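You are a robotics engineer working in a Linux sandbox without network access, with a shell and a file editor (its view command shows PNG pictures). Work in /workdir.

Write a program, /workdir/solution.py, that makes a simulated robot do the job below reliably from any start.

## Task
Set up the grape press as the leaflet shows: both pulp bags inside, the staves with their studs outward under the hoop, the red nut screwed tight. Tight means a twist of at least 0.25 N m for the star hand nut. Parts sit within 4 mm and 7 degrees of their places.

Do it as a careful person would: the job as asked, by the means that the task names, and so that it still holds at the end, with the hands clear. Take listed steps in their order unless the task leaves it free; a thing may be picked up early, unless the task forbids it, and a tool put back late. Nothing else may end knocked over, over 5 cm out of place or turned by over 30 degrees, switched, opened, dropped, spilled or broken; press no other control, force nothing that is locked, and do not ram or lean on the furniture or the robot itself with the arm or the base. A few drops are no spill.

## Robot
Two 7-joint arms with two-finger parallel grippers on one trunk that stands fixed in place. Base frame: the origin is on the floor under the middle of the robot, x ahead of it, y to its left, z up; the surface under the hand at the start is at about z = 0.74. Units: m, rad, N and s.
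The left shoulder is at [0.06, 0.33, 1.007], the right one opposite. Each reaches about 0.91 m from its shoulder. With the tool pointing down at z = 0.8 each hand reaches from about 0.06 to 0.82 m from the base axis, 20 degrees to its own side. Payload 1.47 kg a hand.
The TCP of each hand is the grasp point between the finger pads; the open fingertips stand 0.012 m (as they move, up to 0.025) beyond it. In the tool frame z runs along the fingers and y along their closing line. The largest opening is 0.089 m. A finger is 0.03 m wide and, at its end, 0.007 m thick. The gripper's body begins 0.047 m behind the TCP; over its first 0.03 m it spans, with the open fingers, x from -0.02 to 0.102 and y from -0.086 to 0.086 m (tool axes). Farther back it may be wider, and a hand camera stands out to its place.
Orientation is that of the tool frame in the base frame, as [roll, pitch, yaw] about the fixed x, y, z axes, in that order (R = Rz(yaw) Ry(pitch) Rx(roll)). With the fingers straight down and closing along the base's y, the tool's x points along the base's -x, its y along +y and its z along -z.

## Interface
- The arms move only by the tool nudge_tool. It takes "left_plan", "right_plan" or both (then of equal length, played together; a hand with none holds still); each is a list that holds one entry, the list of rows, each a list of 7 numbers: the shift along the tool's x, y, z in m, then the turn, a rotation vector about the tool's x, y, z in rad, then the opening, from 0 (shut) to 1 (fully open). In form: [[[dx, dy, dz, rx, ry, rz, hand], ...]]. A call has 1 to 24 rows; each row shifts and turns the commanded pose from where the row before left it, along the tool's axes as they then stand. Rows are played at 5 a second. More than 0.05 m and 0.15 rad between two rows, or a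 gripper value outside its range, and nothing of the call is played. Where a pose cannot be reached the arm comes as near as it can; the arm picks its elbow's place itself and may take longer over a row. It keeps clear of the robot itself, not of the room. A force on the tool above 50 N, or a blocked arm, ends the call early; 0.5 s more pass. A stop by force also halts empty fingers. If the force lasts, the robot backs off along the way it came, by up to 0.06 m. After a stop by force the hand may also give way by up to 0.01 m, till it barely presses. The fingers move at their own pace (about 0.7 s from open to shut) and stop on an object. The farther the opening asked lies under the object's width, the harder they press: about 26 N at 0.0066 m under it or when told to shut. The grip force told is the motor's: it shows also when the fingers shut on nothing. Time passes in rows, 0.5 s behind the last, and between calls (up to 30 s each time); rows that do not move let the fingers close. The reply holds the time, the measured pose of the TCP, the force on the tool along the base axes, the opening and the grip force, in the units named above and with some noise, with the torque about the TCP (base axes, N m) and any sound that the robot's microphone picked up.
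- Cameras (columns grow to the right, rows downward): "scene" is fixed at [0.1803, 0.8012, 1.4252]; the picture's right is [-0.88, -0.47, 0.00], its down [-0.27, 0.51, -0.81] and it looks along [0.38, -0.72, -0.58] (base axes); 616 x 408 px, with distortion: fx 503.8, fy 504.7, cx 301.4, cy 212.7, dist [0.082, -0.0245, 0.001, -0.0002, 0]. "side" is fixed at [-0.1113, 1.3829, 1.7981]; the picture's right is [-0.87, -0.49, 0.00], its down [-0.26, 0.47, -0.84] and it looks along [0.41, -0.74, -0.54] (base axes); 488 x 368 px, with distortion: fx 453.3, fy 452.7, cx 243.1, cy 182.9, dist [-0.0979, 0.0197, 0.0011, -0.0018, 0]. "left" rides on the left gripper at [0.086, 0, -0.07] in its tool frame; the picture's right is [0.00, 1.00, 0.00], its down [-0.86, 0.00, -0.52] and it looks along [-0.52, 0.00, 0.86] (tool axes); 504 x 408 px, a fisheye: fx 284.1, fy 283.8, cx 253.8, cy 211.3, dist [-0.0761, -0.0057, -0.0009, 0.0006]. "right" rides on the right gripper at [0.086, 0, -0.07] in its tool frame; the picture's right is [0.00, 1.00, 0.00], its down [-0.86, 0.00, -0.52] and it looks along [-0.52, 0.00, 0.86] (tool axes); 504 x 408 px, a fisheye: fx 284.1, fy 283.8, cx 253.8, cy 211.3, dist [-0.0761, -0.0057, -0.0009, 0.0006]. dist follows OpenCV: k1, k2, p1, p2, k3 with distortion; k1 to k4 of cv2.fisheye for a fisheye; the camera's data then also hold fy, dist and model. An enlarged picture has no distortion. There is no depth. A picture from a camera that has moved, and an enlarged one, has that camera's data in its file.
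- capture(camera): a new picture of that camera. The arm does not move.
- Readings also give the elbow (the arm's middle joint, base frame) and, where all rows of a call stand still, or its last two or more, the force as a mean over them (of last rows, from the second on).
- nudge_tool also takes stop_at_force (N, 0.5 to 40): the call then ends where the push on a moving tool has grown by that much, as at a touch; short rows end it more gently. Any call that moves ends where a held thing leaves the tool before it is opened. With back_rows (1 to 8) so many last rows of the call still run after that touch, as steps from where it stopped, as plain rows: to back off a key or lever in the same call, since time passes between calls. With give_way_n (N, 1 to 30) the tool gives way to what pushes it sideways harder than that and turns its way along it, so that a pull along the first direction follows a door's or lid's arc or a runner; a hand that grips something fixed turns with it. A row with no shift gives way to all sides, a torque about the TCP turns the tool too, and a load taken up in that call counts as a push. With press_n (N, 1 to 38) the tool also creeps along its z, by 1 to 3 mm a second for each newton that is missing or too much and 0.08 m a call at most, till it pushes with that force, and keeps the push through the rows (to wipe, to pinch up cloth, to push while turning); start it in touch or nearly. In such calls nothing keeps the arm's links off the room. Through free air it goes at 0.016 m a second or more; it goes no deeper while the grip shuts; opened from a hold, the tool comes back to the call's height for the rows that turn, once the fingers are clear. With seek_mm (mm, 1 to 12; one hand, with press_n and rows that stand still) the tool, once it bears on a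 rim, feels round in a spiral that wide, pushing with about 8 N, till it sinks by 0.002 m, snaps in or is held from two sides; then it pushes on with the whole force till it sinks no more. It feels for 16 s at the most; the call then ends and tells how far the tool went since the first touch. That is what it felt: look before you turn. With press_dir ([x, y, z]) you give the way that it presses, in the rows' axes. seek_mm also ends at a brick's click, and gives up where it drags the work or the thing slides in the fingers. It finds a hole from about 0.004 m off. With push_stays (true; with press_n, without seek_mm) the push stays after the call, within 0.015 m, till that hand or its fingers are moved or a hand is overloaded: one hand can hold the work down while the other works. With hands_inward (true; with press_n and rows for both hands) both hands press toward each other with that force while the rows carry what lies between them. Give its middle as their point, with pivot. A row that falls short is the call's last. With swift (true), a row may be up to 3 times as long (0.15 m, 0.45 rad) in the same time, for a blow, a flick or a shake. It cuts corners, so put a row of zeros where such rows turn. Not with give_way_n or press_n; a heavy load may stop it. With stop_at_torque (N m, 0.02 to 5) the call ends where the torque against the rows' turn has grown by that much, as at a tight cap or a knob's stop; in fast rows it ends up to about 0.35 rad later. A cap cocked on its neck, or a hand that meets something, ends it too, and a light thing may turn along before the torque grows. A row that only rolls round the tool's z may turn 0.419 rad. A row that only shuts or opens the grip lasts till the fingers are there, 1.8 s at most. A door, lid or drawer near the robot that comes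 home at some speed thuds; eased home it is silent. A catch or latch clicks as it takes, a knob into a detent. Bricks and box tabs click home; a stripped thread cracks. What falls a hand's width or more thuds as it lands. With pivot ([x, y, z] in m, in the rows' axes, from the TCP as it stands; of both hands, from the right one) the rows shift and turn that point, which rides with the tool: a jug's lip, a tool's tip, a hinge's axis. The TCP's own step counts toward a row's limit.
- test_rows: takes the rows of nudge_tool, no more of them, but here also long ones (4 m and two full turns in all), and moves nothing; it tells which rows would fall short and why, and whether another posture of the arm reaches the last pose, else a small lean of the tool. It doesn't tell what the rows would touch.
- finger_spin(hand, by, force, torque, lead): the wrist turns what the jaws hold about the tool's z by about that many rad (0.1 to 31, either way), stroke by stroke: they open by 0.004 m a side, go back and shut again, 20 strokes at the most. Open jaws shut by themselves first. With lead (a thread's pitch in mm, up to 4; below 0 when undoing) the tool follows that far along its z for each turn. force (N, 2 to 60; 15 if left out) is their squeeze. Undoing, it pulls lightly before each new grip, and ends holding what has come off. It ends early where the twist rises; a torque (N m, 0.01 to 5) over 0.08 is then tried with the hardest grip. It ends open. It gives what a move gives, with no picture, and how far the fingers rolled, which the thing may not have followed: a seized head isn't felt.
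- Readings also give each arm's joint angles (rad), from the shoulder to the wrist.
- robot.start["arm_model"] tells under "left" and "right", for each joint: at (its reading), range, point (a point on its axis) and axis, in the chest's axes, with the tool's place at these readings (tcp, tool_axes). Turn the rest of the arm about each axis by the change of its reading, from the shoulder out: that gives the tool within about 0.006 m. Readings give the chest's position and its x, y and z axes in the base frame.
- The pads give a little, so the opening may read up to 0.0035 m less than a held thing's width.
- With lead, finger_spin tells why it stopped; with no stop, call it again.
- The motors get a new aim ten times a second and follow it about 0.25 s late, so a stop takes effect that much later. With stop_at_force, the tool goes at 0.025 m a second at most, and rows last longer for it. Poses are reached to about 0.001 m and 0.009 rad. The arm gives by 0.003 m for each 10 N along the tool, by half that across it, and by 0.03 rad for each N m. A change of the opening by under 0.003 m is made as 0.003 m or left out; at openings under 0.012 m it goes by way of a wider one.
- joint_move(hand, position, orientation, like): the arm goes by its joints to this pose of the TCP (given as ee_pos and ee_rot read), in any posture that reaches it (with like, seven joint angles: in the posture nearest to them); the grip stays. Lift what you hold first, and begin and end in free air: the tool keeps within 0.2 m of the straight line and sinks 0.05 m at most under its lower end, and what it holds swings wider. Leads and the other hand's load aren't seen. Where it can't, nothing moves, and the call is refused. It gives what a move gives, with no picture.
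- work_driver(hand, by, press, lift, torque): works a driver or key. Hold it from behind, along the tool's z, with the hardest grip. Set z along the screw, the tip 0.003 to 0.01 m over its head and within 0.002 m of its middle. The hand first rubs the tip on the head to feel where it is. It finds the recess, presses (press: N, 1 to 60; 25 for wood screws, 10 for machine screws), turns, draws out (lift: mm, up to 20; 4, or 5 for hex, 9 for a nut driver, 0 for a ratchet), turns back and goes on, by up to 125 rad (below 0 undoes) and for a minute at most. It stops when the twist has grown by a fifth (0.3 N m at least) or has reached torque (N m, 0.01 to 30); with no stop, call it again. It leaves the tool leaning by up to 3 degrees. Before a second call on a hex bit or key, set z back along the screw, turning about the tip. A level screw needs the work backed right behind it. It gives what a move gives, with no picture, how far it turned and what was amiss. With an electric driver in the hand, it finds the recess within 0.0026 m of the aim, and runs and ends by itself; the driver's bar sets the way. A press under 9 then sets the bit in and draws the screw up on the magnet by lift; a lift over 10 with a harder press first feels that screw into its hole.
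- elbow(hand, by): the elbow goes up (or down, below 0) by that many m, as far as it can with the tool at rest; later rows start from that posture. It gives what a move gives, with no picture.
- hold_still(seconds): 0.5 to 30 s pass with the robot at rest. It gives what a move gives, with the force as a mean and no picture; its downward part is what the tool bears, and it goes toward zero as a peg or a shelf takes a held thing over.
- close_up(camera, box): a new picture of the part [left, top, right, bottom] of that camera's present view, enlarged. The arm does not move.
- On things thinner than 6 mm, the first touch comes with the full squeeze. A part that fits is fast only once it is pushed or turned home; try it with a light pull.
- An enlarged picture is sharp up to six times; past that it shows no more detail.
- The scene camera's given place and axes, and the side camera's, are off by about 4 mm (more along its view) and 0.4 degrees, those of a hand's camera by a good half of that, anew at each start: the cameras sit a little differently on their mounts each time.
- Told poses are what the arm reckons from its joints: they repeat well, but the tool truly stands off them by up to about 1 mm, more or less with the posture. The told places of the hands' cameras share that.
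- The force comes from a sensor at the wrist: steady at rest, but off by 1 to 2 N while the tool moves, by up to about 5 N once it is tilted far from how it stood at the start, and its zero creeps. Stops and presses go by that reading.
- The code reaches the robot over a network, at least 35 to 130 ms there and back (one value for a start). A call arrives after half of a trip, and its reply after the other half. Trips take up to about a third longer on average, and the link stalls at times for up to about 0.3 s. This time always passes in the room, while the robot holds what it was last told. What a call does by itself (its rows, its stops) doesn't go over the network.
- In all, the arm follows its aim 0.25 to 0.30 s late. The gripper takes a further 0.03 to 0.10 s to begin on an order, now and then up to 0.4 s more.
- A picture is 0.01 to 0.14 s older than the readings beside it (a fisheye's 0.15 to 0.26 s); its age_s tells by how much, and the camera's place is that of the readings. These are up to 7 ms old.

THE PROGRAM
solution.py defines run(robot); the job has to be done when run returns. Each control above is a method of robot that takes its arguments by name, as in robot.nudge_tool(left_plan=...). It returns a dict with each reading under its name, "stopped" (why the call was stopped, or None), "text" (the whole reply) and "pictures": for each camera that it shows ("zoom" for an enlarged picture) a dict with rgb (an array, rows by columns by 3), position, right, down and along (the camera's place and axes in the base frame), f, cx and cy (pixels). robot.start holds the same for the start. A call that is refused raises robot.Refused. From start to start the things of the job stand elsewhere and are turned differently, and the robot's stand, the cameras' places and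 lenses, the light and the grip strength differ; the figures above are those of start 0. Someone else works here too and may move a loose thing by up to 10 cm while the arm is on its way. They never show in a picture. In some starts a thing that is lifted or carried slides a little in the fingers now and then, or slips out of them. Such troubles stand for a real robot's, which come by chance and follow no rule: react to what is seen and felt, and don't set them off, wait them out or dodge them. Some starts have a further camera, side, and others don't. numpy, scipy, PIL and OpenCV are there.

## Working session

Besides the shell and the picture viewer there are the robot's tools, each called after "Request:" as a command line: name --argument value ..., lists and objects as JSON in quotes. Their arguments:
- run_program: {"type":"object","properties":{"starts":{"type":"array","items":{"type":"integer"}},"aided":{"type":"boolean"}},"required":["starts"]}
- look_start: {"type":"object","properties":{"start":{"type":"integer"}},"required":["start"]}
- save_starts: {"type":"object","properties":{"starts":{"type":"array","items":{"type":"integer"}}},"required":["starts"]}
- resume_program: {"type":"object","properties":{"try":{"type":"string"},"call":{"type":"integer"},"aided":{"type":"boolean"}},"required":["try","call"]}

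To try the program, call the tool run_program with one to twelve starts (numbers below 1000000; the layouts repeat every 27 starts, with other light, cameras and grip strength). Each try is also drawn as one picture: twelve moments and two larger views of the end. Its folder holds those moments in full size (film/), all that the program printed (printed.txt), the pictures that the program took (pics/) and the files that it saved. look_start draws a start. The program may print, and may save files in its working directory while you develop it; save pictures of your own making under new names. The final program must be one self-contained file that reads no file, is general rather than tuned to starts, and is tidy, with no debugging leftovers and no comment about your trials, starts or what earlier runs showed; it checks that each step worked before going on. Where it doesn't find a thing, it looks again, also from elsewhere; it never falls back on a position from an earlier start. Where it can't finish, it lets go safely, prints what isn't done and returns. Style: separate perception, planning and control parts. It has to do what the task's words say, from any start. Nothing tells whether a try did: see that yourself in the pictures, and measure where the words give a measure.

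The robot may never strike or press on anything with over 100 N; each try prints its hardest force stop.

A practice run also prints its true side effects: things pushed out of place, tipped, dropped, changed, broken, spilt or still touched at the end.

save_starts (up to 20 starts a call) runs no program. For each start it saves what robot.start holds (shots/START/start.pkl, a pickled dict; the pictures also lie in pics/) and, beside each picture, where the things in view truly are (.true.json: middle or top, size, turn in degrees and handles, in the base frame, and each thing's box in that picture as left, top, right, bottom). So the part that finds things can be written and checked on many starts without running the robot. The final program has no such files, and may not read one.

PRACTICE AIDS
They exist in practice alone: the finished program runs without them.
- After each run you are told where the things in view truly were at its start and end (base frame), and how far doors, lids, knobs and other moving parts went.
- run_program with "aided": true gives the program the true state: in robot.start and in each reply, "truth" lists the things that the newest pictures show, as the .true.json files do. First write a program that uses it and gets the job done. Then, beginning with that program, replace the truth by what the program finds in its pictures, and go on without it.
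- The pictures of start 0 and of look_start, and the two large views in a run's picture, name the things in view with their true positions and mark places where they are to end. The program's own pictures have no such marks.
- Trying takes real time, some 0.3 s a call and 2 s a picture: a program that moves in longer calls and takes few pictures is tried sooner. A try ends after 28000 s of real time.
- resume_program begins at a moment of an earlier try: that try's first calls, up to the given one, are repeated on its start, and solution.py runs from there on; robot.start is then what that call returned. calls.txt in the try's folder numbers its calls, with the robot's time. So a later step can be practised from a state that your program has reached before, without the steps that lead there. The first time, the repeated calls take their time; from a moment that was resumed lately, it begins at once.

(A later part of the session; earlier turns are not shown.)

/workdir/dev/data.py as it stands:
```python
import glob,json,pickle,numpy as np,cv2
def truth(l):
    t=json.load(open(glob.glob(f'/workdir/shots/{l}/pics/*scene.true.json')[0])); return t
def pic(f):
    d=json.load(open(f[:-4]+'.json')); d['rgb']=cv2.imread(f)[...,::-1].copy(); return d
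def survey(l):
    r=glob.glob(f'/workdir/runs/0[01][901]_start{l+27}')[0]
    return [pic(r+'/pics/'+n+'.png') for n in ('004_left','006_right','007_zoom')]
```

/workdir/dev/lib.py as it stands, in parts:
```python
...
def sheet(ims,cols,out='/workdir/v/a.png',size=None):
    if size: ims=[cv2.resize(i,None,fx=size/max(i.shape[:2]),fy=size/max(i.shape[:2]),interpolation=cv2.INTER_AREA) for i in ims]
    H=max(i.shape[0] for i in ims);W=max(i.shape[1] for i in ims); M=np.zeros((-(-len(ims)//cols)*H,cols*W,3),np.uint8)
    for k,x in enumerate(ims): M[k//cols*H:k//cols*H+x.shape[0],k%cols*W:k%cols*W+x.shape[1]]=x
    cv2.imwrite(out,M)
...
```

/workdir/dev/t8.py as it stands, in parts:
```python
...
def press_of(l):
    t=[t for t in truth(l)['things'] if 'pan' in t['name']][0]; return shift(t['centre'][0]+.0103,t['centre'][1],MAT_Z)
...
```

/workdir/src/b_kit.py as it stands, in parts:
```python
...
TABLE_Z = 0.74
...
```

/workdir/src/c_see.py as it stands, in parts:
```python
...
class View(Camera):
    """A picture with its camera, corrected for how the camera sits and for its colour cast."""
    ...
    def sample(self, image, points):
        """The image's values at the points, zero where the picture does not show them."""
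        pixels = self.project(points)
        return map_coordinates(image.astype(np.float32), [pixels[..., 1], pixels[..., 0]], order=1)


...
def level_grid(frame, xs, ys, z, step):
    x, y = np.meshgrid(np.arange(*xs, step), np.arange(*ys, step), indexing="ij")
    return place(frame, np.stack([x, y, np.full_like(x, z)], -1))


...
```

```bash
cd /workdir && cat src/d_see2.py src/d_see2a.py src/d_see2b.py src/d_see3.py; cat dev/t16.py dev/t15.py dev/m_e.py
```

```text
# ------------------------------------------------------------------------------- staves

def woodiness(view):
    """High on bare wood; low on the pan, on its highlights and on the mat."""
    return view.rgb[..., 1] - view.rgb[..., 2]


def stave_outline_edges(view, pose, low, high):
    """The edges of a stave, between two heights on it, that stand out against what lies behind."""
    edges = box_edges(view, pose, SOLIDS["stave"][0], (0.0008, 0.0008, 0.002))
    return edges[(edges[:, 2] >= low) & (edges[:, 2] <= high)]


def find_rack_stave(view, pose, solids):
    """Refines where a stave stands, by its outline against the mat; None if it is not there."""
    edges = stave_outline_edges(view, pose, RACK_HEIGHT + 0.02, 1.0)
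    edges = edges[unhidden(view, place(pose, edges[:, :3]), solids)]
    pose, share = fit_pose([view], [view.rgb[..., 0] - view.rgb[..., 2]], [edges], pose,
                           [0.002, 0.002, 0, 0, 0, 0.01], reaches_for(view, pose[:3, 3], 0.003))
    print("   rack share", round(share, 2), len(edges))  # dbg
    return pose if share > 0.4 else None


def see_held_stave(view, pose, solids):
    """Where the stave in the hand is, by the outline of its lower half; and how well that fits."""
    edges = stave_outline_edges(view, pose, -1.0, 0.05)
    edges = edges[unhidden(view, place(pose, edges[:, :3]), solids)]
    edges = np.vstack([edges] + 2 * [edges[edges[:, 2] < 0.002]])
    return fit_pose([view], [woodiness(view)], [edges], pose, [0.002, 0.004, 0.0003, 0.004, 0.01, 0.004],
                    reaches_for(view, pose[:3, 3], 0.005))


def see_pan(view, press, solids):
    """The press frame as this one view shows it; and how well that fits."""
    edges = PAN_EDGES[view.shows(view.project(place(press, PAN_EDGES[:, :3])))]
    edges = edges[unhidden(view, place(press, edges[:, :3]), solids, 0.002)]
    return fit_pose([view], [view.rgb[..., 0]], [edges], press, [0.001, 0.001, 0, 0, 0, 0.002],
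                    reaches_for(view, press[:3, 3], 0.0016))


# ------------------------------------------------------------------ staves that lie anyhow

EDGE_BINS = 18
STAVE_HALF = SOLIDS["stave"][0].half
BOX_SIGNS = np.array(list(itertools.product((-1, 1), repeat=3)))
BOX_EDGES = np.array([(a, b) for a, b in itertools.combinations(range(8), 2) if (BOX_SIGNS[a] != BOX_SIGNS[b]).sum() == 1])


class Sketch:
    """The straight edges of a view."""

    def __init__(self, view):
        self.view, logs = view, np.log(view.rgb + 10)
        right, down = (cv2.Sobel(logs, cv2.CV_32F, *order) / 8 for order in ((1, 0), (0, 1)))
        x, y = np.meshgrid(*2 * [np.arange(-6, 7)])
        layers = []
        for angle in np.arange(EDGE_BINS) * np.pi / EDGE_BINS:
            c, s = np.float32(np.cos(angle)), np.float32(np.sin(angle))
            line = np.exp(-(c * y - s * x) ** 2 * 2 - (c * x + s * y) ** 2 / 24).astype(np.float32)
            across, along = (norm(cv2.filter2D(slope, -1, line / line.sum()), axis=2)
                             for slope in (c * down - s * right, c * right + s * down))
            beside = (np.abs(c * x + s * y) < 0.6) & (np.hypot(x, y) < 2.5)
            ridge = np.clip((across - 2 * along - 2 * np.median(across)) / 0.012, 0, 1)
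            ridge *= across >= cv2.dilate(across, beside.astype(np.uint8))
            layers.append(np.max([share * cv2.dilate(ridge, np.ones((n, n))) for n, share in ((1, 1), (3, 0.9), (5, 0.6))], 0))
        self.field = np.array(layers)
        self.wood = cv2.dilate(view.mask("stave").astype(np.uint8), np.ones((3, 3)))
        shades = [90 * (logs[..., 0] - 3), 128 + 120 * (logs[..., 0] - logs[..., 2] - 0.3)]
        found = [cv2.createLineSegmentDetector().detect(np.clip(shade, 0, 255).astype(np.uint8))[0] for shade in shades]
        self.segments = np.vstack([lines for lines in found if lines is not None] + [np.zeros((0, 1, 4))]).reshape(-1, 2, 2)

    def support(self, ends, count=8):
        """How much of each line in space, given by its ends, runs along edges."""
        start, end = np.moveaxis(self.view.project(ends), -2, 0)
        way = end - start
        layer = np.round(np.arctan2(way[..., 1], way[..., 0]) / np.pi * EDGE_BINS).astype(int) % EDGE_BINS
        pixels = start[..., None, :] + way[..., None, :] * ((np.arange(count) + 0.7) / (count + 0.4))[:, None]
        x, y = np.moveaxis(np.clip(pixels.round().astype(int), 0, self.view.size - 1), -1, 0)
        return (self.field[layer[..., None], y, x] * self.view.shows(pixels, 2)).mean(-1)


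def long_edges(sketches):
    """Lines in space, no longer than a stave, that all the views show as edges."""
    heights, found = np.arange(TABLE_Z - 0.002, MAT_Z + 0.14, 0.002)[:, None], []
    for sketch in sketches:
        for segment in sketch.segments:
            starts, ends = (sketch.view.on_level(pixel, heights) for pixel in segment)
            lines = np.stack(np.broadcast_arrays(starts[:, None], ends[None]), 2).reshape(-1, 2, 3)
            lengths = norm(lines[:, 1] - lines[:, 0], axis=1)
            lines = lines[(lengths > 0.03) & (lengths < STAVE_HEIGHT + 0.003)]
            if len(lines) and norm(segment[1] - segment[0]) > 0.06 * sketch.view.focal[0]:
                support = np.min([other.support(lines, 12) for other in sketches if other is not sketch], 0)
                found += [lines[support.argmax()]] if support.max() > 0.5 else []
    return found


def boxes_along(line):
    """Poses of the middles of all stave-sized boxes that have this line on a long edge."""
    length = norm(line[1] - line[0])
    frame = shift(*line.mean(0)) @ spin(*swing(UP, unit(line[1] - line[0])))
    spare = max(STAVE_HEIGHT - length, 0) / 2
    rolls = np.array([frame @ spin(z=roll) for roll in np.arange(0, 360, 6) * DEG])
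    middles = np.array([shift(STAVE_HALF[0] - 0.0003, side * (STAVE_HALF[1] - 0.0003), slide)
                        for side in (1, -1) for slide in np.linspace(-spare, spare, int(spare / 0.0012) + 1)])
    return (rolls[:, None] @ middles).reshape(-1, 4, 4)


def box_support(sketches, poses):
    """How well the views show the edges and the wood of stave-sized boxes, given by their middles."""
    def placed(points):
        return (points * STAVE_HALF) @ np.swapaxes(poses[:, :3, :3], 1, 2) + poses[:, None, :3, 3]

    edges, sides = placed(BOX_SIGNS * (1 - 0.0003 / STAVE_HALF))[:, BOX_EDGES], BOX_SIGNS[BOX_EDGES].mean(1)
    inside = placed(np.array(list(itertools.product((-0.6, 0.6), (-0.8, 0.8), (-0.9, -0.45, 0, 0.45, 0.9)))))
    total = weight = wood = 0
    for sketch in sketches:
        eyes = np.einsum("nij,ni->nj", poses[:, :3, :3], sketch.view.pose[:3, 3] - poses[:, :3, 3])
        facing = (eyes[:, None] * sides > STAVE_HALF).sum(2)
        weights = np.array([0, 1, 0.5])[facing] * np.where(sides[:, 2] == 0, 1, 0.5)
        total, weight = total + (weights * sketch.support(edges, 6)).sum(1), weight + weights.sum(1)
        wood += sketch.view.sample(sketch.wood, inside).mean(1) / len(sketches)
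    return total / weight * wood


def best_box(sketches, frame, pose, spread, rounds=7):
    """The box that the views show best near this one, and its support.
    `spread` tells how far to search along and about the axes of a frame."""
    draw, within = np.random.default_rng(0), inverse(frame) @ pose
    middle, spread = np.zeros((1, 6)), np.array(spread, float)
    for _ in range(rounds):
        values = np.vstack([middle, middle[draw.integers(len(middle), size=300)] + draw.normal(size=(300, 6)) * spread])
        poses = np.tile(np.eye(4), (len(values), 1, 1))
        poses[:, :3, :3], poses[:, :3, 3] = Rotation.from_rotvec(values[:, 3:]).as_matrix(), values[:, :3]
        support = box_support(sketches, frame @ poses @ within)
        middle, spread = values[np.argsort(-support)[:12]], spread * 0.6
    return frame @ offset(middle[0]) @ within, support.max()


def settle_stave(sketches, pose):
    """How a stave stands that may have been rocked in its holder; and how well that fits."""
    half = shift(z=STAVE_HEIGHT / 2)
    found, support = best_box(sketches, pose @ shift(z=RACK_HEIGHT / 2), pose @ half, [0.0004, 0.0004, 0, 0.04, 0.08, 0.02])
    return found @ inverse(half), support


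def with_stud(views, middle, foot):
    """The stave that fills a box, turned as its dark stud shows, or else with its foot toward a point."""
    def evidence(pose):
        stud, body, marks = place(pose, [[x, 0, STUD_HEIGHT] for x in (0.008, 0.010, 0.012)]), SOLIDS["stave"][0].at(pose), []
        for view in views:
            grey = (np.abs(view.warm) < 0.17) & (view.cool < 0.10) & (view.cool > -0.25)
            marks += list(view.sample(grey, stud)[unhidden(view, stud, [body], 0.0015)] - 0.4)
        return sum(marks) / (len(marks) + 2) - norm((pose[:3, 3] - foot)[:2])

    return max((middle @ spin(x=flip) @ spin(z=turn) @ shift(z=-STAVE_HEIGHT / 2)
                for flip, turn in itertools.product((0, np.pi), repeat=2)), key=evidence)


def find_stave(sketches, solids):
    """The middle of the stave-like box that three views show best outside the solids; and its support."""
    def is_free(pose):
        return clearance(place(pose, np.linspace(-0.04, 0.04, 17)[:, None] * UP), solids) > 0.0015

    found = []
    for line in long_edges(sketches):
        poses = boxes_along(line)
        support = box_support(sketches, poses)
        found += [(poses[k], support[k]) for k in np.argsort(-support)[:1]]
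    starts = []
    for pose, _ in sorted(found, key=lambda one: -one[1]):
        if len(starts) < 10 and is_free(pose) and all(norm((pose - other)[:3, 3]) > 0.003 for other in starts):
            starts.append(pose)
    fits = [best_box(sketches, pose, pose, [0.0012, 0.0012, 0.002, 0.025, 0.025, 0.1]) for pose in starts]
    return max([(None, 0.0)] + [fit for fit in fits if is_free(fit[0])], key=lambda fit: fit[1])


# ----------------------------------------------------------------------------- the hoop

def find_hoop(views, press, ignored):
    """The hoop's pose, roughly: a thin dark ring, turned as the two brown spots beside it are."""
    step, bottom = 0.002, MAT_Z + HOOP_ON_BARS
    grid = level_grid(press, (-0.42, 0.34), (-0.62, 0.62), HOOP_ON_BARS + HOOP_BAND / 2, step)
    score = 0
    for view in views:
        bright = view.sample(view.rgb.max(-1), grid) + 1
        around = cv2.morphologyEx(bright, cv2.MORPH_CLOSE, np.ones((7, 7), np.uint8))
        line = np.minimum(1 - bright / around, 0.3) * view.sample((view.warm < 0.2) & ~covered(view, ignored), grid) * (bright > 2)
        score = np.maximum(score, ring_mean(line.astype(np.float32), HOOP_RADIUS / step - 1, HOOP_RADIUS / step + 1))
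    if score.max() < 0.07:
        return None
    centre = grid[np.unravel_index(score.argmax(), score.shape)] * (1, 1, 0) + bottom * UP
    poses = [shift(*centre) @ spin(z=angle) for angle in np.arange(-90, 90, 2) * DEG]
    spots = np.array([place(pose, [[0, s * HANDLE_RADIUS, z] for s in (1, -1) for z in (0.02, 0.03, HANDLE_TOP)]) for pose in poses])
    brown = sum(view.sample((view.warm > 0.0) & (view.cool > -0.3), spots) for view in views).reshape(len(poses), 2, 3).sum(2)
    brown = np.sqrt(brown).sum(1)
    return poses[sum(np.roll(brown, k) for k in range(-2, 3)).argmax()]


def band_edges(view, pose):
    """The inner and the outer outline of the hoop's band, the band on the higher side."""
    eye, edges = place(inverse(pose), view.pose[:3, 3]), []
    for side in (1, -1):
        ring = circle_edges(HOOP_RADIUS + side * HOOP_THICKNESS / 2, 0, 90, side > 0)
        wall_shows = side * ((eye - ring[:, :3]) * ring[:, :3]).sum(1) > 0
        ring[~wall_shows, 2] = HOOP_BAND
        edges.append(ring[np.abs(ring[:, 0]) > 0.01])
    return np.vstack(edges)


# -------------------------------------------------------------------------- loose parts

APPARENT_AREA = {"bag": 0.0035, "plate": 0.0085, "washer": 0.00065, "nut": 0.0011}


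def spot(views, kind, press, ignored):
    """Where wide views show patches of a kind's colour and size, the likeliest first."""
    found = []
    for view in views:
        for outline in blobs(view, kind, ignored):
            point = view.on_level(outline.mean(0), MAT_Z + CORNERS[kind][:, 2].max() / 2)
            sight = point - view.pose[:3, 3]
            area = cv2.contourArea(outline) * (norm(sight) / view.focal[0]) ** 2
            doubt = abs(np.log(area / APPARENT_AREA[kind])) + 1 + unit(sight)[2]
            x, y, _ = place(inverse(press), point)
            if doubt < 1.0 and -0.42 < x < 0.34 and abs(y) < 0.62:
                found.append((doubt, point))
    points = []
    for _, point in sorted(found, key=lambda one: one[0]):
        if all(norm(point - other) > 0.04 for other in points):
            points.append(point)
    return points


def rough_poses(views, kind, press, ignored):
    """Where a part of this kind may lie, by wide views, the likeliest first."""
    if kind == "hoop":
        return [pose for pose in [find_hoop(views, press, ignored)] if pose is not None]
    return [shift(*point[:2], MAT_Z) for point in spot(views, kind, press, ignored)]


def attitudes(kind):
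    """Ways in which a part may lie, to start a fit from."""
    turns = [spin(z=a) for a in np.arange(4) * np.pi / 2]
    if kind == "bag":
        eighths = [spin(z=a) for a in np.arange(8) * np.pi / 4]
        return eighths + [turn @ spin(y=tip) for turn in eighths[:4] for tip in (np.pi / 2, -np.pi / 2)]
    tilts = [np.eye(4)] + [turn @ spin(y=40 * DEG) @ inverse(turn) for turn in turns]
    return {"plate": tilts[:1] + [turn @ spin(y=8 * DEG) for turn in turns], "washer": tilts, "nut": [t @ spin(z=a) for t in tilts for a in (0, np.pi / 4)]}[kind]


def in_front(view, point, solids):
    """Those solids that reach nearer to the camera than the point and stand about in line with it."""
    eye = view.pose[:3, 3]
    line = eye + np.linspace(0, 1, 40)[:, None] * (point - eye)
    return [s for s in solids if s.distance(line).min() < 0.06 and s.distance(eye) < norm(point - eye)]


def sight_part(view, part, ignored, hiding=()):
    """Lines of sight round the patch of the part's colour that is nearest to where it is expected."""
    expected = tuple(view.project(part.middle()))
    scale = norm(part.middle() - view.pose[:3, 3]) / view.focal[0]
    outlines = blobs(view, part.kind, ignored, 0.15 * APPARENT_AREA[part.kind] / scale ** 2)
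    if not outlines:
        return None
    outline = max(outlines, key=lambda o: cv2.pointPolygonTest(o, expected, True))
    rays = free_rays(view, outline, list(ignored) + in_front(view, part.middle(), hiding))
    return rays if len(rays) > 20 else None


def meeting_point(sightings):
    """The point nearest to the middle lines of sight."""
    across = [np.eye(3) - np.outer(*2 * [unit(rays.max(0) + rays.min(0))]) for _, rays in sightings]
    return np.linalg.solve(sum(across), sum(a @ view.pose[:3, 3] for a, (view, _) in zip(across, sightings)))


RIMS = {"washer": [(WASHER_RADIUS, WASHER_HEIGHT), (HOLE_RADIUS, WASHER_HEIGHT)],
        "plate": [(PLATE_RADIUS, PLATE_DISC), (HOLE_RADIUS, PLATE_HEIGHT)]}


def rim_edges(view, kind, pose):
    """The upper rim and the hole of a round part, and as much of its lower rim as the view shows."""
    radius, eye = RIMS[kind][0][0], place(inverse(pose), view.pose[:3, 3])
    lower = circle_edges(radius, 0.002 * (kind == "plate"), 40, True)
    lower = lower[((eye - lower[:, :3]) * lower[:, :3]).sum(1) > 0.15 * radius * norm(eye)]
    return np.vstack([circle_edges(*rim, 50, True) for rim in RIMS[kind]] + [lower])


def telling_edges(view, kind, pose):
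    """The edges by which a part is told in a view, each set with the image that shows it best."""
    red, green, blue = np.moveaxis(view.rgb, 2, 0)
    if kind == "hoop":
        handles = np.vstack([box_edges(view, pose, handle, [0.002] * 3) for handle in HANDLES])
        return [(band_edges(view, pose), -40 * np.log(view.rgb.max(-1) + 5)), (handles, view.rgb)]
    if kind in RIMS:
        edges = rim_edges(view, kind, pose)
        return [(edges[unhidden(view, place(pose, edges[:, :3]), Part(kind, pose).solids()[1:])], view.rgb)]
    image = np.minimum(red, blue) - 0.5 * green if kind == "bag" else red - 1.3 * green
    return [(hull_edges(view, pose, PIECES[kind]), image)]


def trace_part(views, kind, pose, spread, doubt, hiding=(), frame=None):
    """A part's pose by its edges, from a guess within `doubt`; and the misfit."""
    sets = [(view, image, edges[unhidden(view, place(pose, edges[:, :3]), hiding)])
            for view in views for edges, image in telling_edges(view, kind, pose)]
    pose, share = fit_pose(*zip(*sets), pose, spread, reaches_for(views[0], pose[:3, 3], doubt), frame)
    return pose, 0.002 * (1 - share)


def refit(sightings, kind, pose, spread):
    """A part's pose, from a near guess; and the misfit. Shiny round parts are told by their edges."""
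    if kind not in RIMS:
        return fit_outline(sightings, PIECES[kind], pose, spread)
    return trace_part([view for view, _ in sightings], kind, pose, np.multiply(spread, [1, 1, 1, 1, 1, 0]),
                      0.0025 if kind == "washer" else 0.005)


def fit_part(sightings, kind):
    """A loose part's pose from two close views; and the misfit."""
    middle, height, spread = meeting_point(sightings), CORNERS[kind][:, 2].max(), [0.02] * 3 + [0.6] * 3
    thinned = [(view, rays[::3]) for view, rays in sightings]
    starts = [shift(*middle) @ attitude @ shift(z=-height / 2) for attitude in attitudes(kind)]
    shapes = [PIECES[kind]] + (kind == "washer") * [[circle(WASHER_RADIUS, WASHER_HEIGHT)]]
    first = spread[:3] + [0] * 3 if kind == "plate" else spread
    fits = sorted((fit_outline(thinned, shape, start, first, 14) for start in starts for shape in shapes), key=lambda fit: fit[1])
    poses = [pose if pose[2, 2] > 0 or kind == "nut" else pose @ shift(z=height) @ spin(x=np.pi) for pose, _ in fits]
    pose, misfit = min((refit(sightings, kind, pose, spread) for pose in poses[:10 if kind in RIMS else 2]),
                       key=lambda fit: fit[1])
    if tilt_of(pose) < 3.5 * DEG:
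        pose = turned(pose, swing(pose[:3, 2], UP), place(pose, height * UP))
        pose, misfit = refit(sightings, kind, pose, [0.02, 0.02, 0.02, 0, 0, 0.6])
    return pose, misfit


WORST_MISFIT = {"bag": 0.0016, "hoop": 0.0012, "plate": 0.0011, "washer": 0.0013, "nut": 0.0009}


def recognise(views, part, press, ignored, hiding):
    """A loose part's pose from two close views of where it is expected; None if they don't show it."""
    if part.kind == "hoop":
        pose = find_hoop(views, press, ignored)
        if pose is None:
            return None
        pose, misfit = trace_part(views, "hoop", pose, [0.005] * 3 + [0.05] * 3, 0.005)
        if tilt_of(pose) < 1.5 * DEG:
            pose = levelled(pose)
    else:
        sightings = [(view, sight_part(view, part, ignored, hiding)) for view in views]
        if any(rays is None for _, rays in sightings):
            return None
        pose, misfit = fit_part(sightings, part.kind)
    print("   recognise", part.kind, pose[:3, 3].round(4), "yaw", round(bearing(pose[:, 0]) / DEG, 1), "tilt", round(tilt_of(pose) / DEG, 1), "mis", round(misfit * 1000, 2))  # dbg
    return pose if misfit < WORST_MISFIT[part.kind] else None


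def look_again(view, part, frame, spread, hiding):
    """A part's pose from one more view; None if it is not about where it is believed to be."""
    fits = [trace_part([view], part.kind, part.pose, spread, doubt, hiding, frame) for doubt in (0.002, 0.006)]
    pose, misfit = min(fits, key=lambda fit: fit[1])
    change = inverse(frame) @ pose @ inverse(part.pose) @ frame  # dbg
    print("   again", part.kind, (change[:3, 3] * 1000).round(1), (turn_of(change) / DEG).round(1), "mis", round(misfit * 1000, 2))  # dbg
    return pose if misfit < WORST_MISFIT[part.kind] else None
from t15 import *
ims=[]
for st,J,r,V in cases((84,87,97,99)):
    t=time.time(); S=[Sketch(v) for v in V]; gone=[q['i'] for q in J.found[:J.found.index(r)+1]]
    im=(V[0].rgb[...,::-1]*1.2).clip(0,255).astype(np.uint8).copy(); known=[]; sc=[]
    for i,s in enumerate(J.rack):
        if i in gone: continue
        pose=s.pose
        if all(v.shows(v.project(s.corners())).all() for v in V):
            pose,q=settle_stave(S,s.pose); sc.append((round(q,2),round(tilt_of(pose)/DEG))); drawbox(im,V[0],pose@shift(z=.0475),(255,255,0))
        known+=Part('stave',pose).solids()[:1]
    p,s=find_stave(S,known+[x.at(J.press) for x in FIXTURES['table']+FIXTURES['board']])
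    c=np.array(r['truth']['centre'])
    if p is not None:
        p=with_stud(V,p,r['where']); m=place(p,[.004,0,.0475]); drawbox(im,V[0],p@shift(z=.0475),(0,255,0)); dots(V[0],place(p,[[x,0,.065] for x in (.005,.007,.009,.011,.013)]),(0,0,255),im)
        print(st,r['i'],round(s,2),((m-c)*1000).round(1),round(tilt_of(p)/DEG),r['truth']['tilt'],sc,round(time.time()-t))
    ims.append(im)
ims.append(cv2.cvtColor((S[0].field.max(0)*255).astype(np.uint8),cv2.COLOR_GRAY2BGR))
sheet(ims,5,size=390)
from t12 import *
def drawbox(im,v,pose,col):
    c=v.project(place(pose,BOX_SIGNS*STAVE_HALF))
    for a,b in BOX_EDGES: cv2.line(im,tuple((c[a]*16).astype(int)),tuple((c[b]*16).astype(int)),col,1,cv2.LINE_AA,4)
def cases(sts=(84,85,87,91,97,99)):
    for st in sts:
        run=f'027_start{st}'; L=logs(run); J=last(run)
        for r in J.found: yield st,J,r,[viewof(run,n,J,L) for n in r['near']]
if __name__=='__main__':
  ims=[]
  for st,J,r,V in cases((84,97,99)):
    t=time.time(); S=[Sketch(v) for v in V]; t1=time.time(); E=long_edges(S); t2=time.time()
    best=[]
    for e in E:
        P=boxes_along(e); s=box_support(S,P); best.append((s.max(),P[s.argmax()]))
    best.sort(key=lambda b:-b[0]); keep=[]
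    for s,p in best:
        if all(norm(p[:3,3]-q[:3,3])>0.015 for _,q in keep): keep.append((s,p))
    c=np.array(r['truth']['centre'])
    print(st,r['i'],len(E),round(t1-t,1),round(t2-t1,1),round(time.time()-t2,1),[(round(s,2),round(1000*norm(p[:3,3]-c))) for s,p in keep[:7]])
    im=(V[0].rgb[...,::-1]*1.2).clip(0,255).astype(np.uint8).copy()
    for s,p in keep[:6]: drawbox(im,V[0],p,(0,255,0) if s>0.55 else (0,0,255))
    ims.append(im)
  ims.append(cv2.cvtColor((S[0].field.max(0)*255).astype(np.uint8),cv2.COLOR_GRAY2BGR))
  sheet(ims,4,size=480)
def main(robot):
    job = Job(robot); job.survey(); rng = np.random.default_rng(int(job.arms['left'].lens.focal[0] * 100)); job.found = []
    arm = job.use('left'); P = job.press
    drops = [(3, (0.002, 0.003, 0.18)), (4, (0.006, -0.002, 0.12)), (10, (0.003, 0.006, 0.18)), (0, None), (1, 'table')]
    for i, d in drops:
        stave = job.rack[i]
        grasp = min((w for w in stave_ways(stave.pose, stave.pose) if w[1] == 'left'), key=lambda w: w[0])[2]
        job.take_stave(arm, stave, grasp)
        if d is None: at = P @ shift(*rng.uniform(-0.06, 0.06, 2), 0.18) @ spin(z=np.pi + rng.uniform(-1, 1))
        elif d == 'table': at = P @ shift(-0.2, rng.uniform(-0.05, 0.05), 0.05) @ spin(z=np.pi + rng.uniform(-1, 1)) @ spin(y=rng.choice([-0.3, 0.3]))
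        else: at = moved(stave.pose, np.array(d) * [rng.choice([-1, 1]), rng.choice([-1, 1]), 1])
        arm.travel(within_reach('left', at @ arm.grasp, 0.004)); arm.release(0.03); arm.open_to(FULL_GAP); job.parts.remove(stave)
        where = at[:3, 3] * (1, 1, 0) + (MAT_Z + 0.01) * UP; rec = {'i': i, 'where': where, 'wide': [], 'near': []}
        for side in degrees(-18, 18):
            arm.travel(view_pose('left', where, 0.27, job.solids(), sideways=side), rest=True)
            arm.glance(); rec['wide'].append(robot.count)
        T = [t for t in job.link.readings['truth'] if 'stave' in t['name']] if isinstance(job.link.readings['truth'], list) else [t for t in job.link.readings['truth']['things'] if 'stave' in t['name']]
        known = [s.middle() for s in job.rack if s in job.parts] + [np.array(r['truth']['centre']) for r in job.found]
        t = max(T, key=lambda t: min(norm(k - t['centre']) for k in known)); rec['truth'] = t; print(i, t)
        c = np.array(t['centre'])
        for side in degrees(18, -18):
            arm.travel(view_pose('left', c, 0.27, job.solids(), sideways=side), rest=True)
            arm.zoom(c[None], 0.075); rec['near'].append(robot.count)
        job.found.append(rec); checkpoint(job, 'drop')
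    job.wide_views(); checkpoint(job, 'end')
```

```bash
cd /workdir && cat dev/lib.py dev/t12.py dev/t8.py | head -150; grep -h "rack share" runs/026*/dbg.txt | awk '{print $3}' | sort -n | tr '\n' ' '; ls shots | tr '\n' ' '; nproc
```

```text
import sys,glob,os; sys.path.insert(0,'/workdir/dev')
from data import *
for f in sorted(glob.glob('/workdir/src/[a-y]_*.py'))+['/workdir/dev/harness.py']: exec(compile(open(f).read(),f,'exec'))
def dots(view,pts,col=(0,255,0),im=None,sc=1):
    if im is None: im=cv2.resize(np.ascontiguousarray(view.rgb[...,::-1].clip(0,255).astype(np.uint8)),None,fx=sc,fy=sc,interpolation=cv2.INTER_CUBIC)
    for u in view.project(np.asarray(pts)[:,:3]):
        if abs(u).max()<3000: cv2.circle(im,(int(((u[0]+.5)*sc-.5)*16),int(((u[1]+.5)*sc-.5)*16)),14,col,-1,cv2.LINE_AA,4)
    return im
def sheet(ims,cols,out='/workdir/v/a.png',size=None):
    if size: ims=[cv2.resize(i,None,fx=size/max(i.shape[:2]),fy=size/max(i.shape[:2]),interpolation=cv2.INTER_AREA) for i in ims]
    H=max(i.shape[0] for i in ims);W=max(i.shape[1] for i in ims); M=np.zeros((-(-len(ims)//cols)*H,cols*W,3),np.uint8)
    for k,x in enumerate(ims): M[k//cols*H:k//cols*H+x.shape[0],k%cols*W:k%cols*W+x.shape[1]]=x
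    cv2.imwrite(out,M)
def logs(run): return {n:(name,k,o) for n,name,k,o in pickle.load(open(f'/workdir/runs/{run}/log.pkl','rb'))}
def state(run,n): return restore(f'/workdir/runs/{run}/state_{n}.pkl',None)
def zooms(run,what='close_up'):
    ns=[n for n,v in logs(run).items() if v[0]==what]
    fs=sorted(glob.glob(f'/workdir/runs/{run}/pics/*_zoom.png')) if what=='close_up' else sorted(f for f in glob.glob(f'/workdir/runs/{run}/pics/*.png') if f.endswith(('left.png','right.png')) and '/000_' not in f)
    return dict(zip(ns,fs[-len(ns):]))
def viewof(run,n,J,L=None):
    L=L or logs(run); a=J.arms[L[n][1]['camera']]; return View(pic(zooms(run,L[n][0])[n]),a.mount_error,a.cast)
from t6 import *
def toolof(o,h): return shift(*o[h+'_ee_pos'])@spin(*Rotation.from_euler('xyz',o[h+'_ee_rot']).as_rotvec())
def last(run): return state(run,max(int(f.split('_')[-1][:-4]) for f in glob.glob(f'../runs/{run}/state_*')))
def toolat(L,n,h): return toolof([L[k][2] for k in L if k<=n and h+'_ee_pos' in L[k][2]][-1],h)
if __name__=='__main__':
  ims=[]
  for st,n,side in ((93,37,1),(100,37,0),(101,57,1),(101,95,0),(83,56,0)):
    run=f'025_start{st}'; L=logs(run); J=last(run); h=L[n][1]['camera']; v=viewof(run,n,J,L); tool=toolat(L,n,h)
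    pose=J.arms[h].bias@pocket_pose(J.press,side)@shift(.014,0,.028); part=Part('bag',pose)
    hid=[s.at(tool) for s in gripper_solids(.038)[:8]]+[s.at(J.press) for s in FIXTURES['spindle']]
    p=look_again(v,part,tool,[0.003, 0, 0.003, 0, 0.04, 0],hid)
    e=place(pose,hull_edges(v,pose,PIECES['bag'])[:,:3]); im=dots(v,e[unhidden(v,e,hid)],(0,0,255))
    if p is not None: dots(v,place(p,hull_edges(v,p,PIECES['bag'])[:,:3]),(0,255,0),im)
    ims.append(im)
  sheet(ims,3,size=600)
from t6 import *
import io,contextlib
def desc(w,part):
    if w is None: return 'NONE'
    t=part.pose@w.grasp.taking; g=w.goal@w.grasp.holding
    return f"{w.hand} c{w.cost:.1f} w{w.grasp.width:.3f} lean{np.arccos(-t[2,2])/DEG:.0f} roll{norm(turn_of(inverse(w.grasp.taking)@w.grasp.holding))/DEG:.0f} sl{slack(w.hand,t):.3f}->lean{np.arccos(-g[2,2])/DEG:.0f} sl{slack(w.hand,g):.3f} tw{twist_of(w.hand,g)/DEG:.0f}"
def bags_of(l):
    out=[]
    for t in truth(l)['things']:
        if 'bag' in t['name']: out.append((Part('bag',shift(*t['centre'])@spin(z=(t['yaw']+90)*DEG)@shift(z=-.0275)),t['tilt']))
    return out
def press_of(l):
    t=[t for t in truth(l)['things'] if 'pan' in t['name']][0]; return shift(t['centre'][0]+.0103,t['centre'][1],MAT_Z)
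def fixed(press): return [s.at(press) for v in FIXTURES.values() for s in v]
if __name__=='__main__':
  for l in range(27):
    press=press_of(l); rack=[s for x in RACK_X for y in RACK_Y for s in Part('stave',press@shift(x,y,0)@spin(z=np.pi)).solids()]
    B=bags_of(l); r=[]
    for i,(b,tilt) in enumerate(B):
        if tilt>45: r.append('tipped'); continue
        S=fixed(press)+rack+B[1-i][0].solids(); G=seats('bag',press,[]); t=time.time()
        for g in G:
            w=plan_exact(b,[g],S) if not tilt else None
            if w: r.append('E '+desc(w,b)[:30])
            else: r.append('S '+desc(plan_staging(b,press,[g],S),b)[:40])
    print(l,round(time.time()-t,1),' | '.join(r).replace('w0.040 ',''))
0.37 0.37 0.39 0.4 0.4 0.43 0.44 0.44 0.44 0.45 0.45 0.48 0.5 0.51 0.53 0.54 0.54 0.55 0.56 0.56 0.56 0.57 0.61 0.63 0.63 0.64 0.66 0.67 0.67 0.69 0.7 0.7 0.71 0.73 0.74 0.74 0.75 0.77 0.79 0.83 0.83 0.86 0.87 0.98 0 1 10 11 12 13 14 15 16 17 18 19 2 20 21 22 23 24 25 26 3 4 5 6 7 8 9 2
```

```bash
cd /workdir && python3 - <<'E'
import cv2,glob,numpy as np
ims=[]
for s in (0,5,13,7,22,24):
    f=sorted(glob.glob(f'shots/{s}/pics/*scene.png'))
    ims.append(cv2.resize(cv2.imread(f[0]),(616,408)))
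cv2.imwrite('v/a.png',np.vstack([np.hstack(ims[:3]),np.hstack(ims[3:])]))
E
```

```text
(no output)
```

View /workdir/v/a.png

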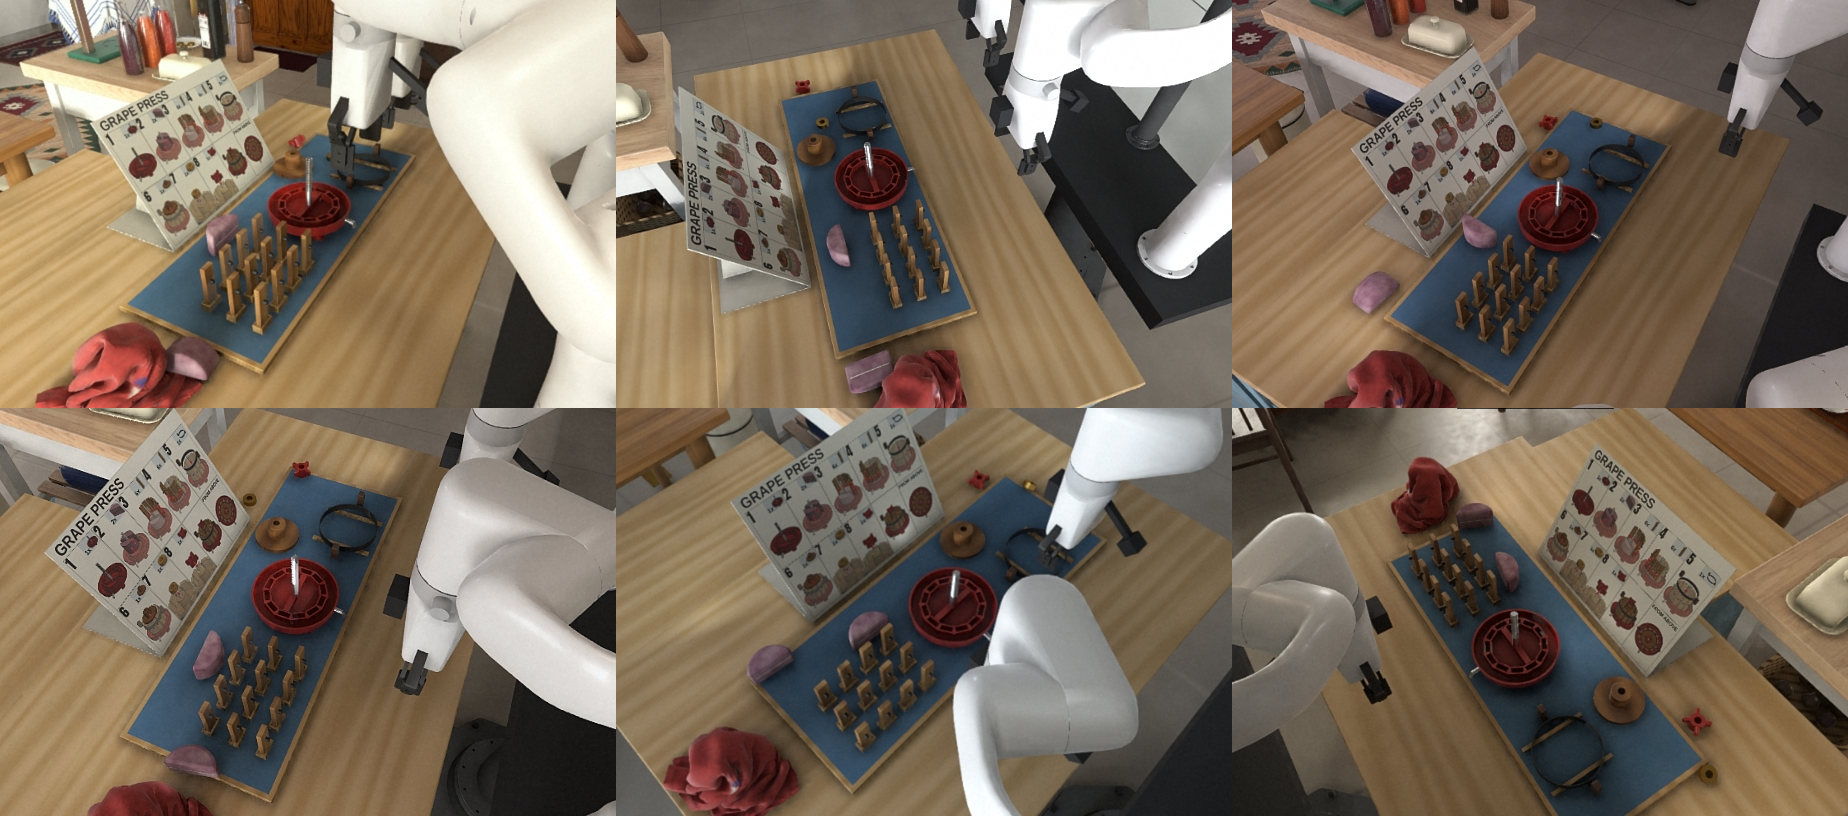

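```bash
cd /workdir/dev && cat data.py | head -30; cat > t17.py <<'E'
from t8 import *
ims=[]
for l in (0,5,13,7,22,24,25,3,16):
    v=View(pic(sorted(glob.glob(f'../shots/{l}/pics/*scene.png'))[0])); p=pic(sorted(glob.glob(f'../shots/{l}/pics/*scene.png'))[0])
    g=level_grid(np.eye(4),(0.2,1.0),(-0.75,0.85),TABLE_Z,0.0025)
    im=np.stack([v.sample(v.rgb[...,c],g) for c in (2,1,0)],-1).clip(0,255).astype(np.uint8)[::-1,::-1].copy()
    for x in (0.3,0.35,0.4): cv2.line(im,(0,int((1-x)/.0025)),(640,int((1-x)/.0025)),(0,255,0) if x!=.35 else (255,255,0),1)
    cv2.putText(im,f'{l} {press_of(l)[:2,3].round(2)}',(5,20),0,.6,(255,255,255),2); ims.append(im)
sheet(ims,3)
E
python3 t17.py
```

```text
import glob,json,pickle,numpy as np,cv2
def truth(l):
    t=json.load(open(glob.glob(f'/workdir/shots/{l}/pics/*scene.true.json')[0])); return t
def pic(f):
    d=json.load(open(f[:-4]+'.json')); d['rgb']=cv2.imread(f)[...,::-1].copy(); return d
def survey(l):
    r=glob.glob(f'/workdir/runs/0[01][901]_start{l+27}')[0]
    return [pic(r+'/pics/'+n+'.png') for n in ('004_left','006_right','007_zoom')]
```

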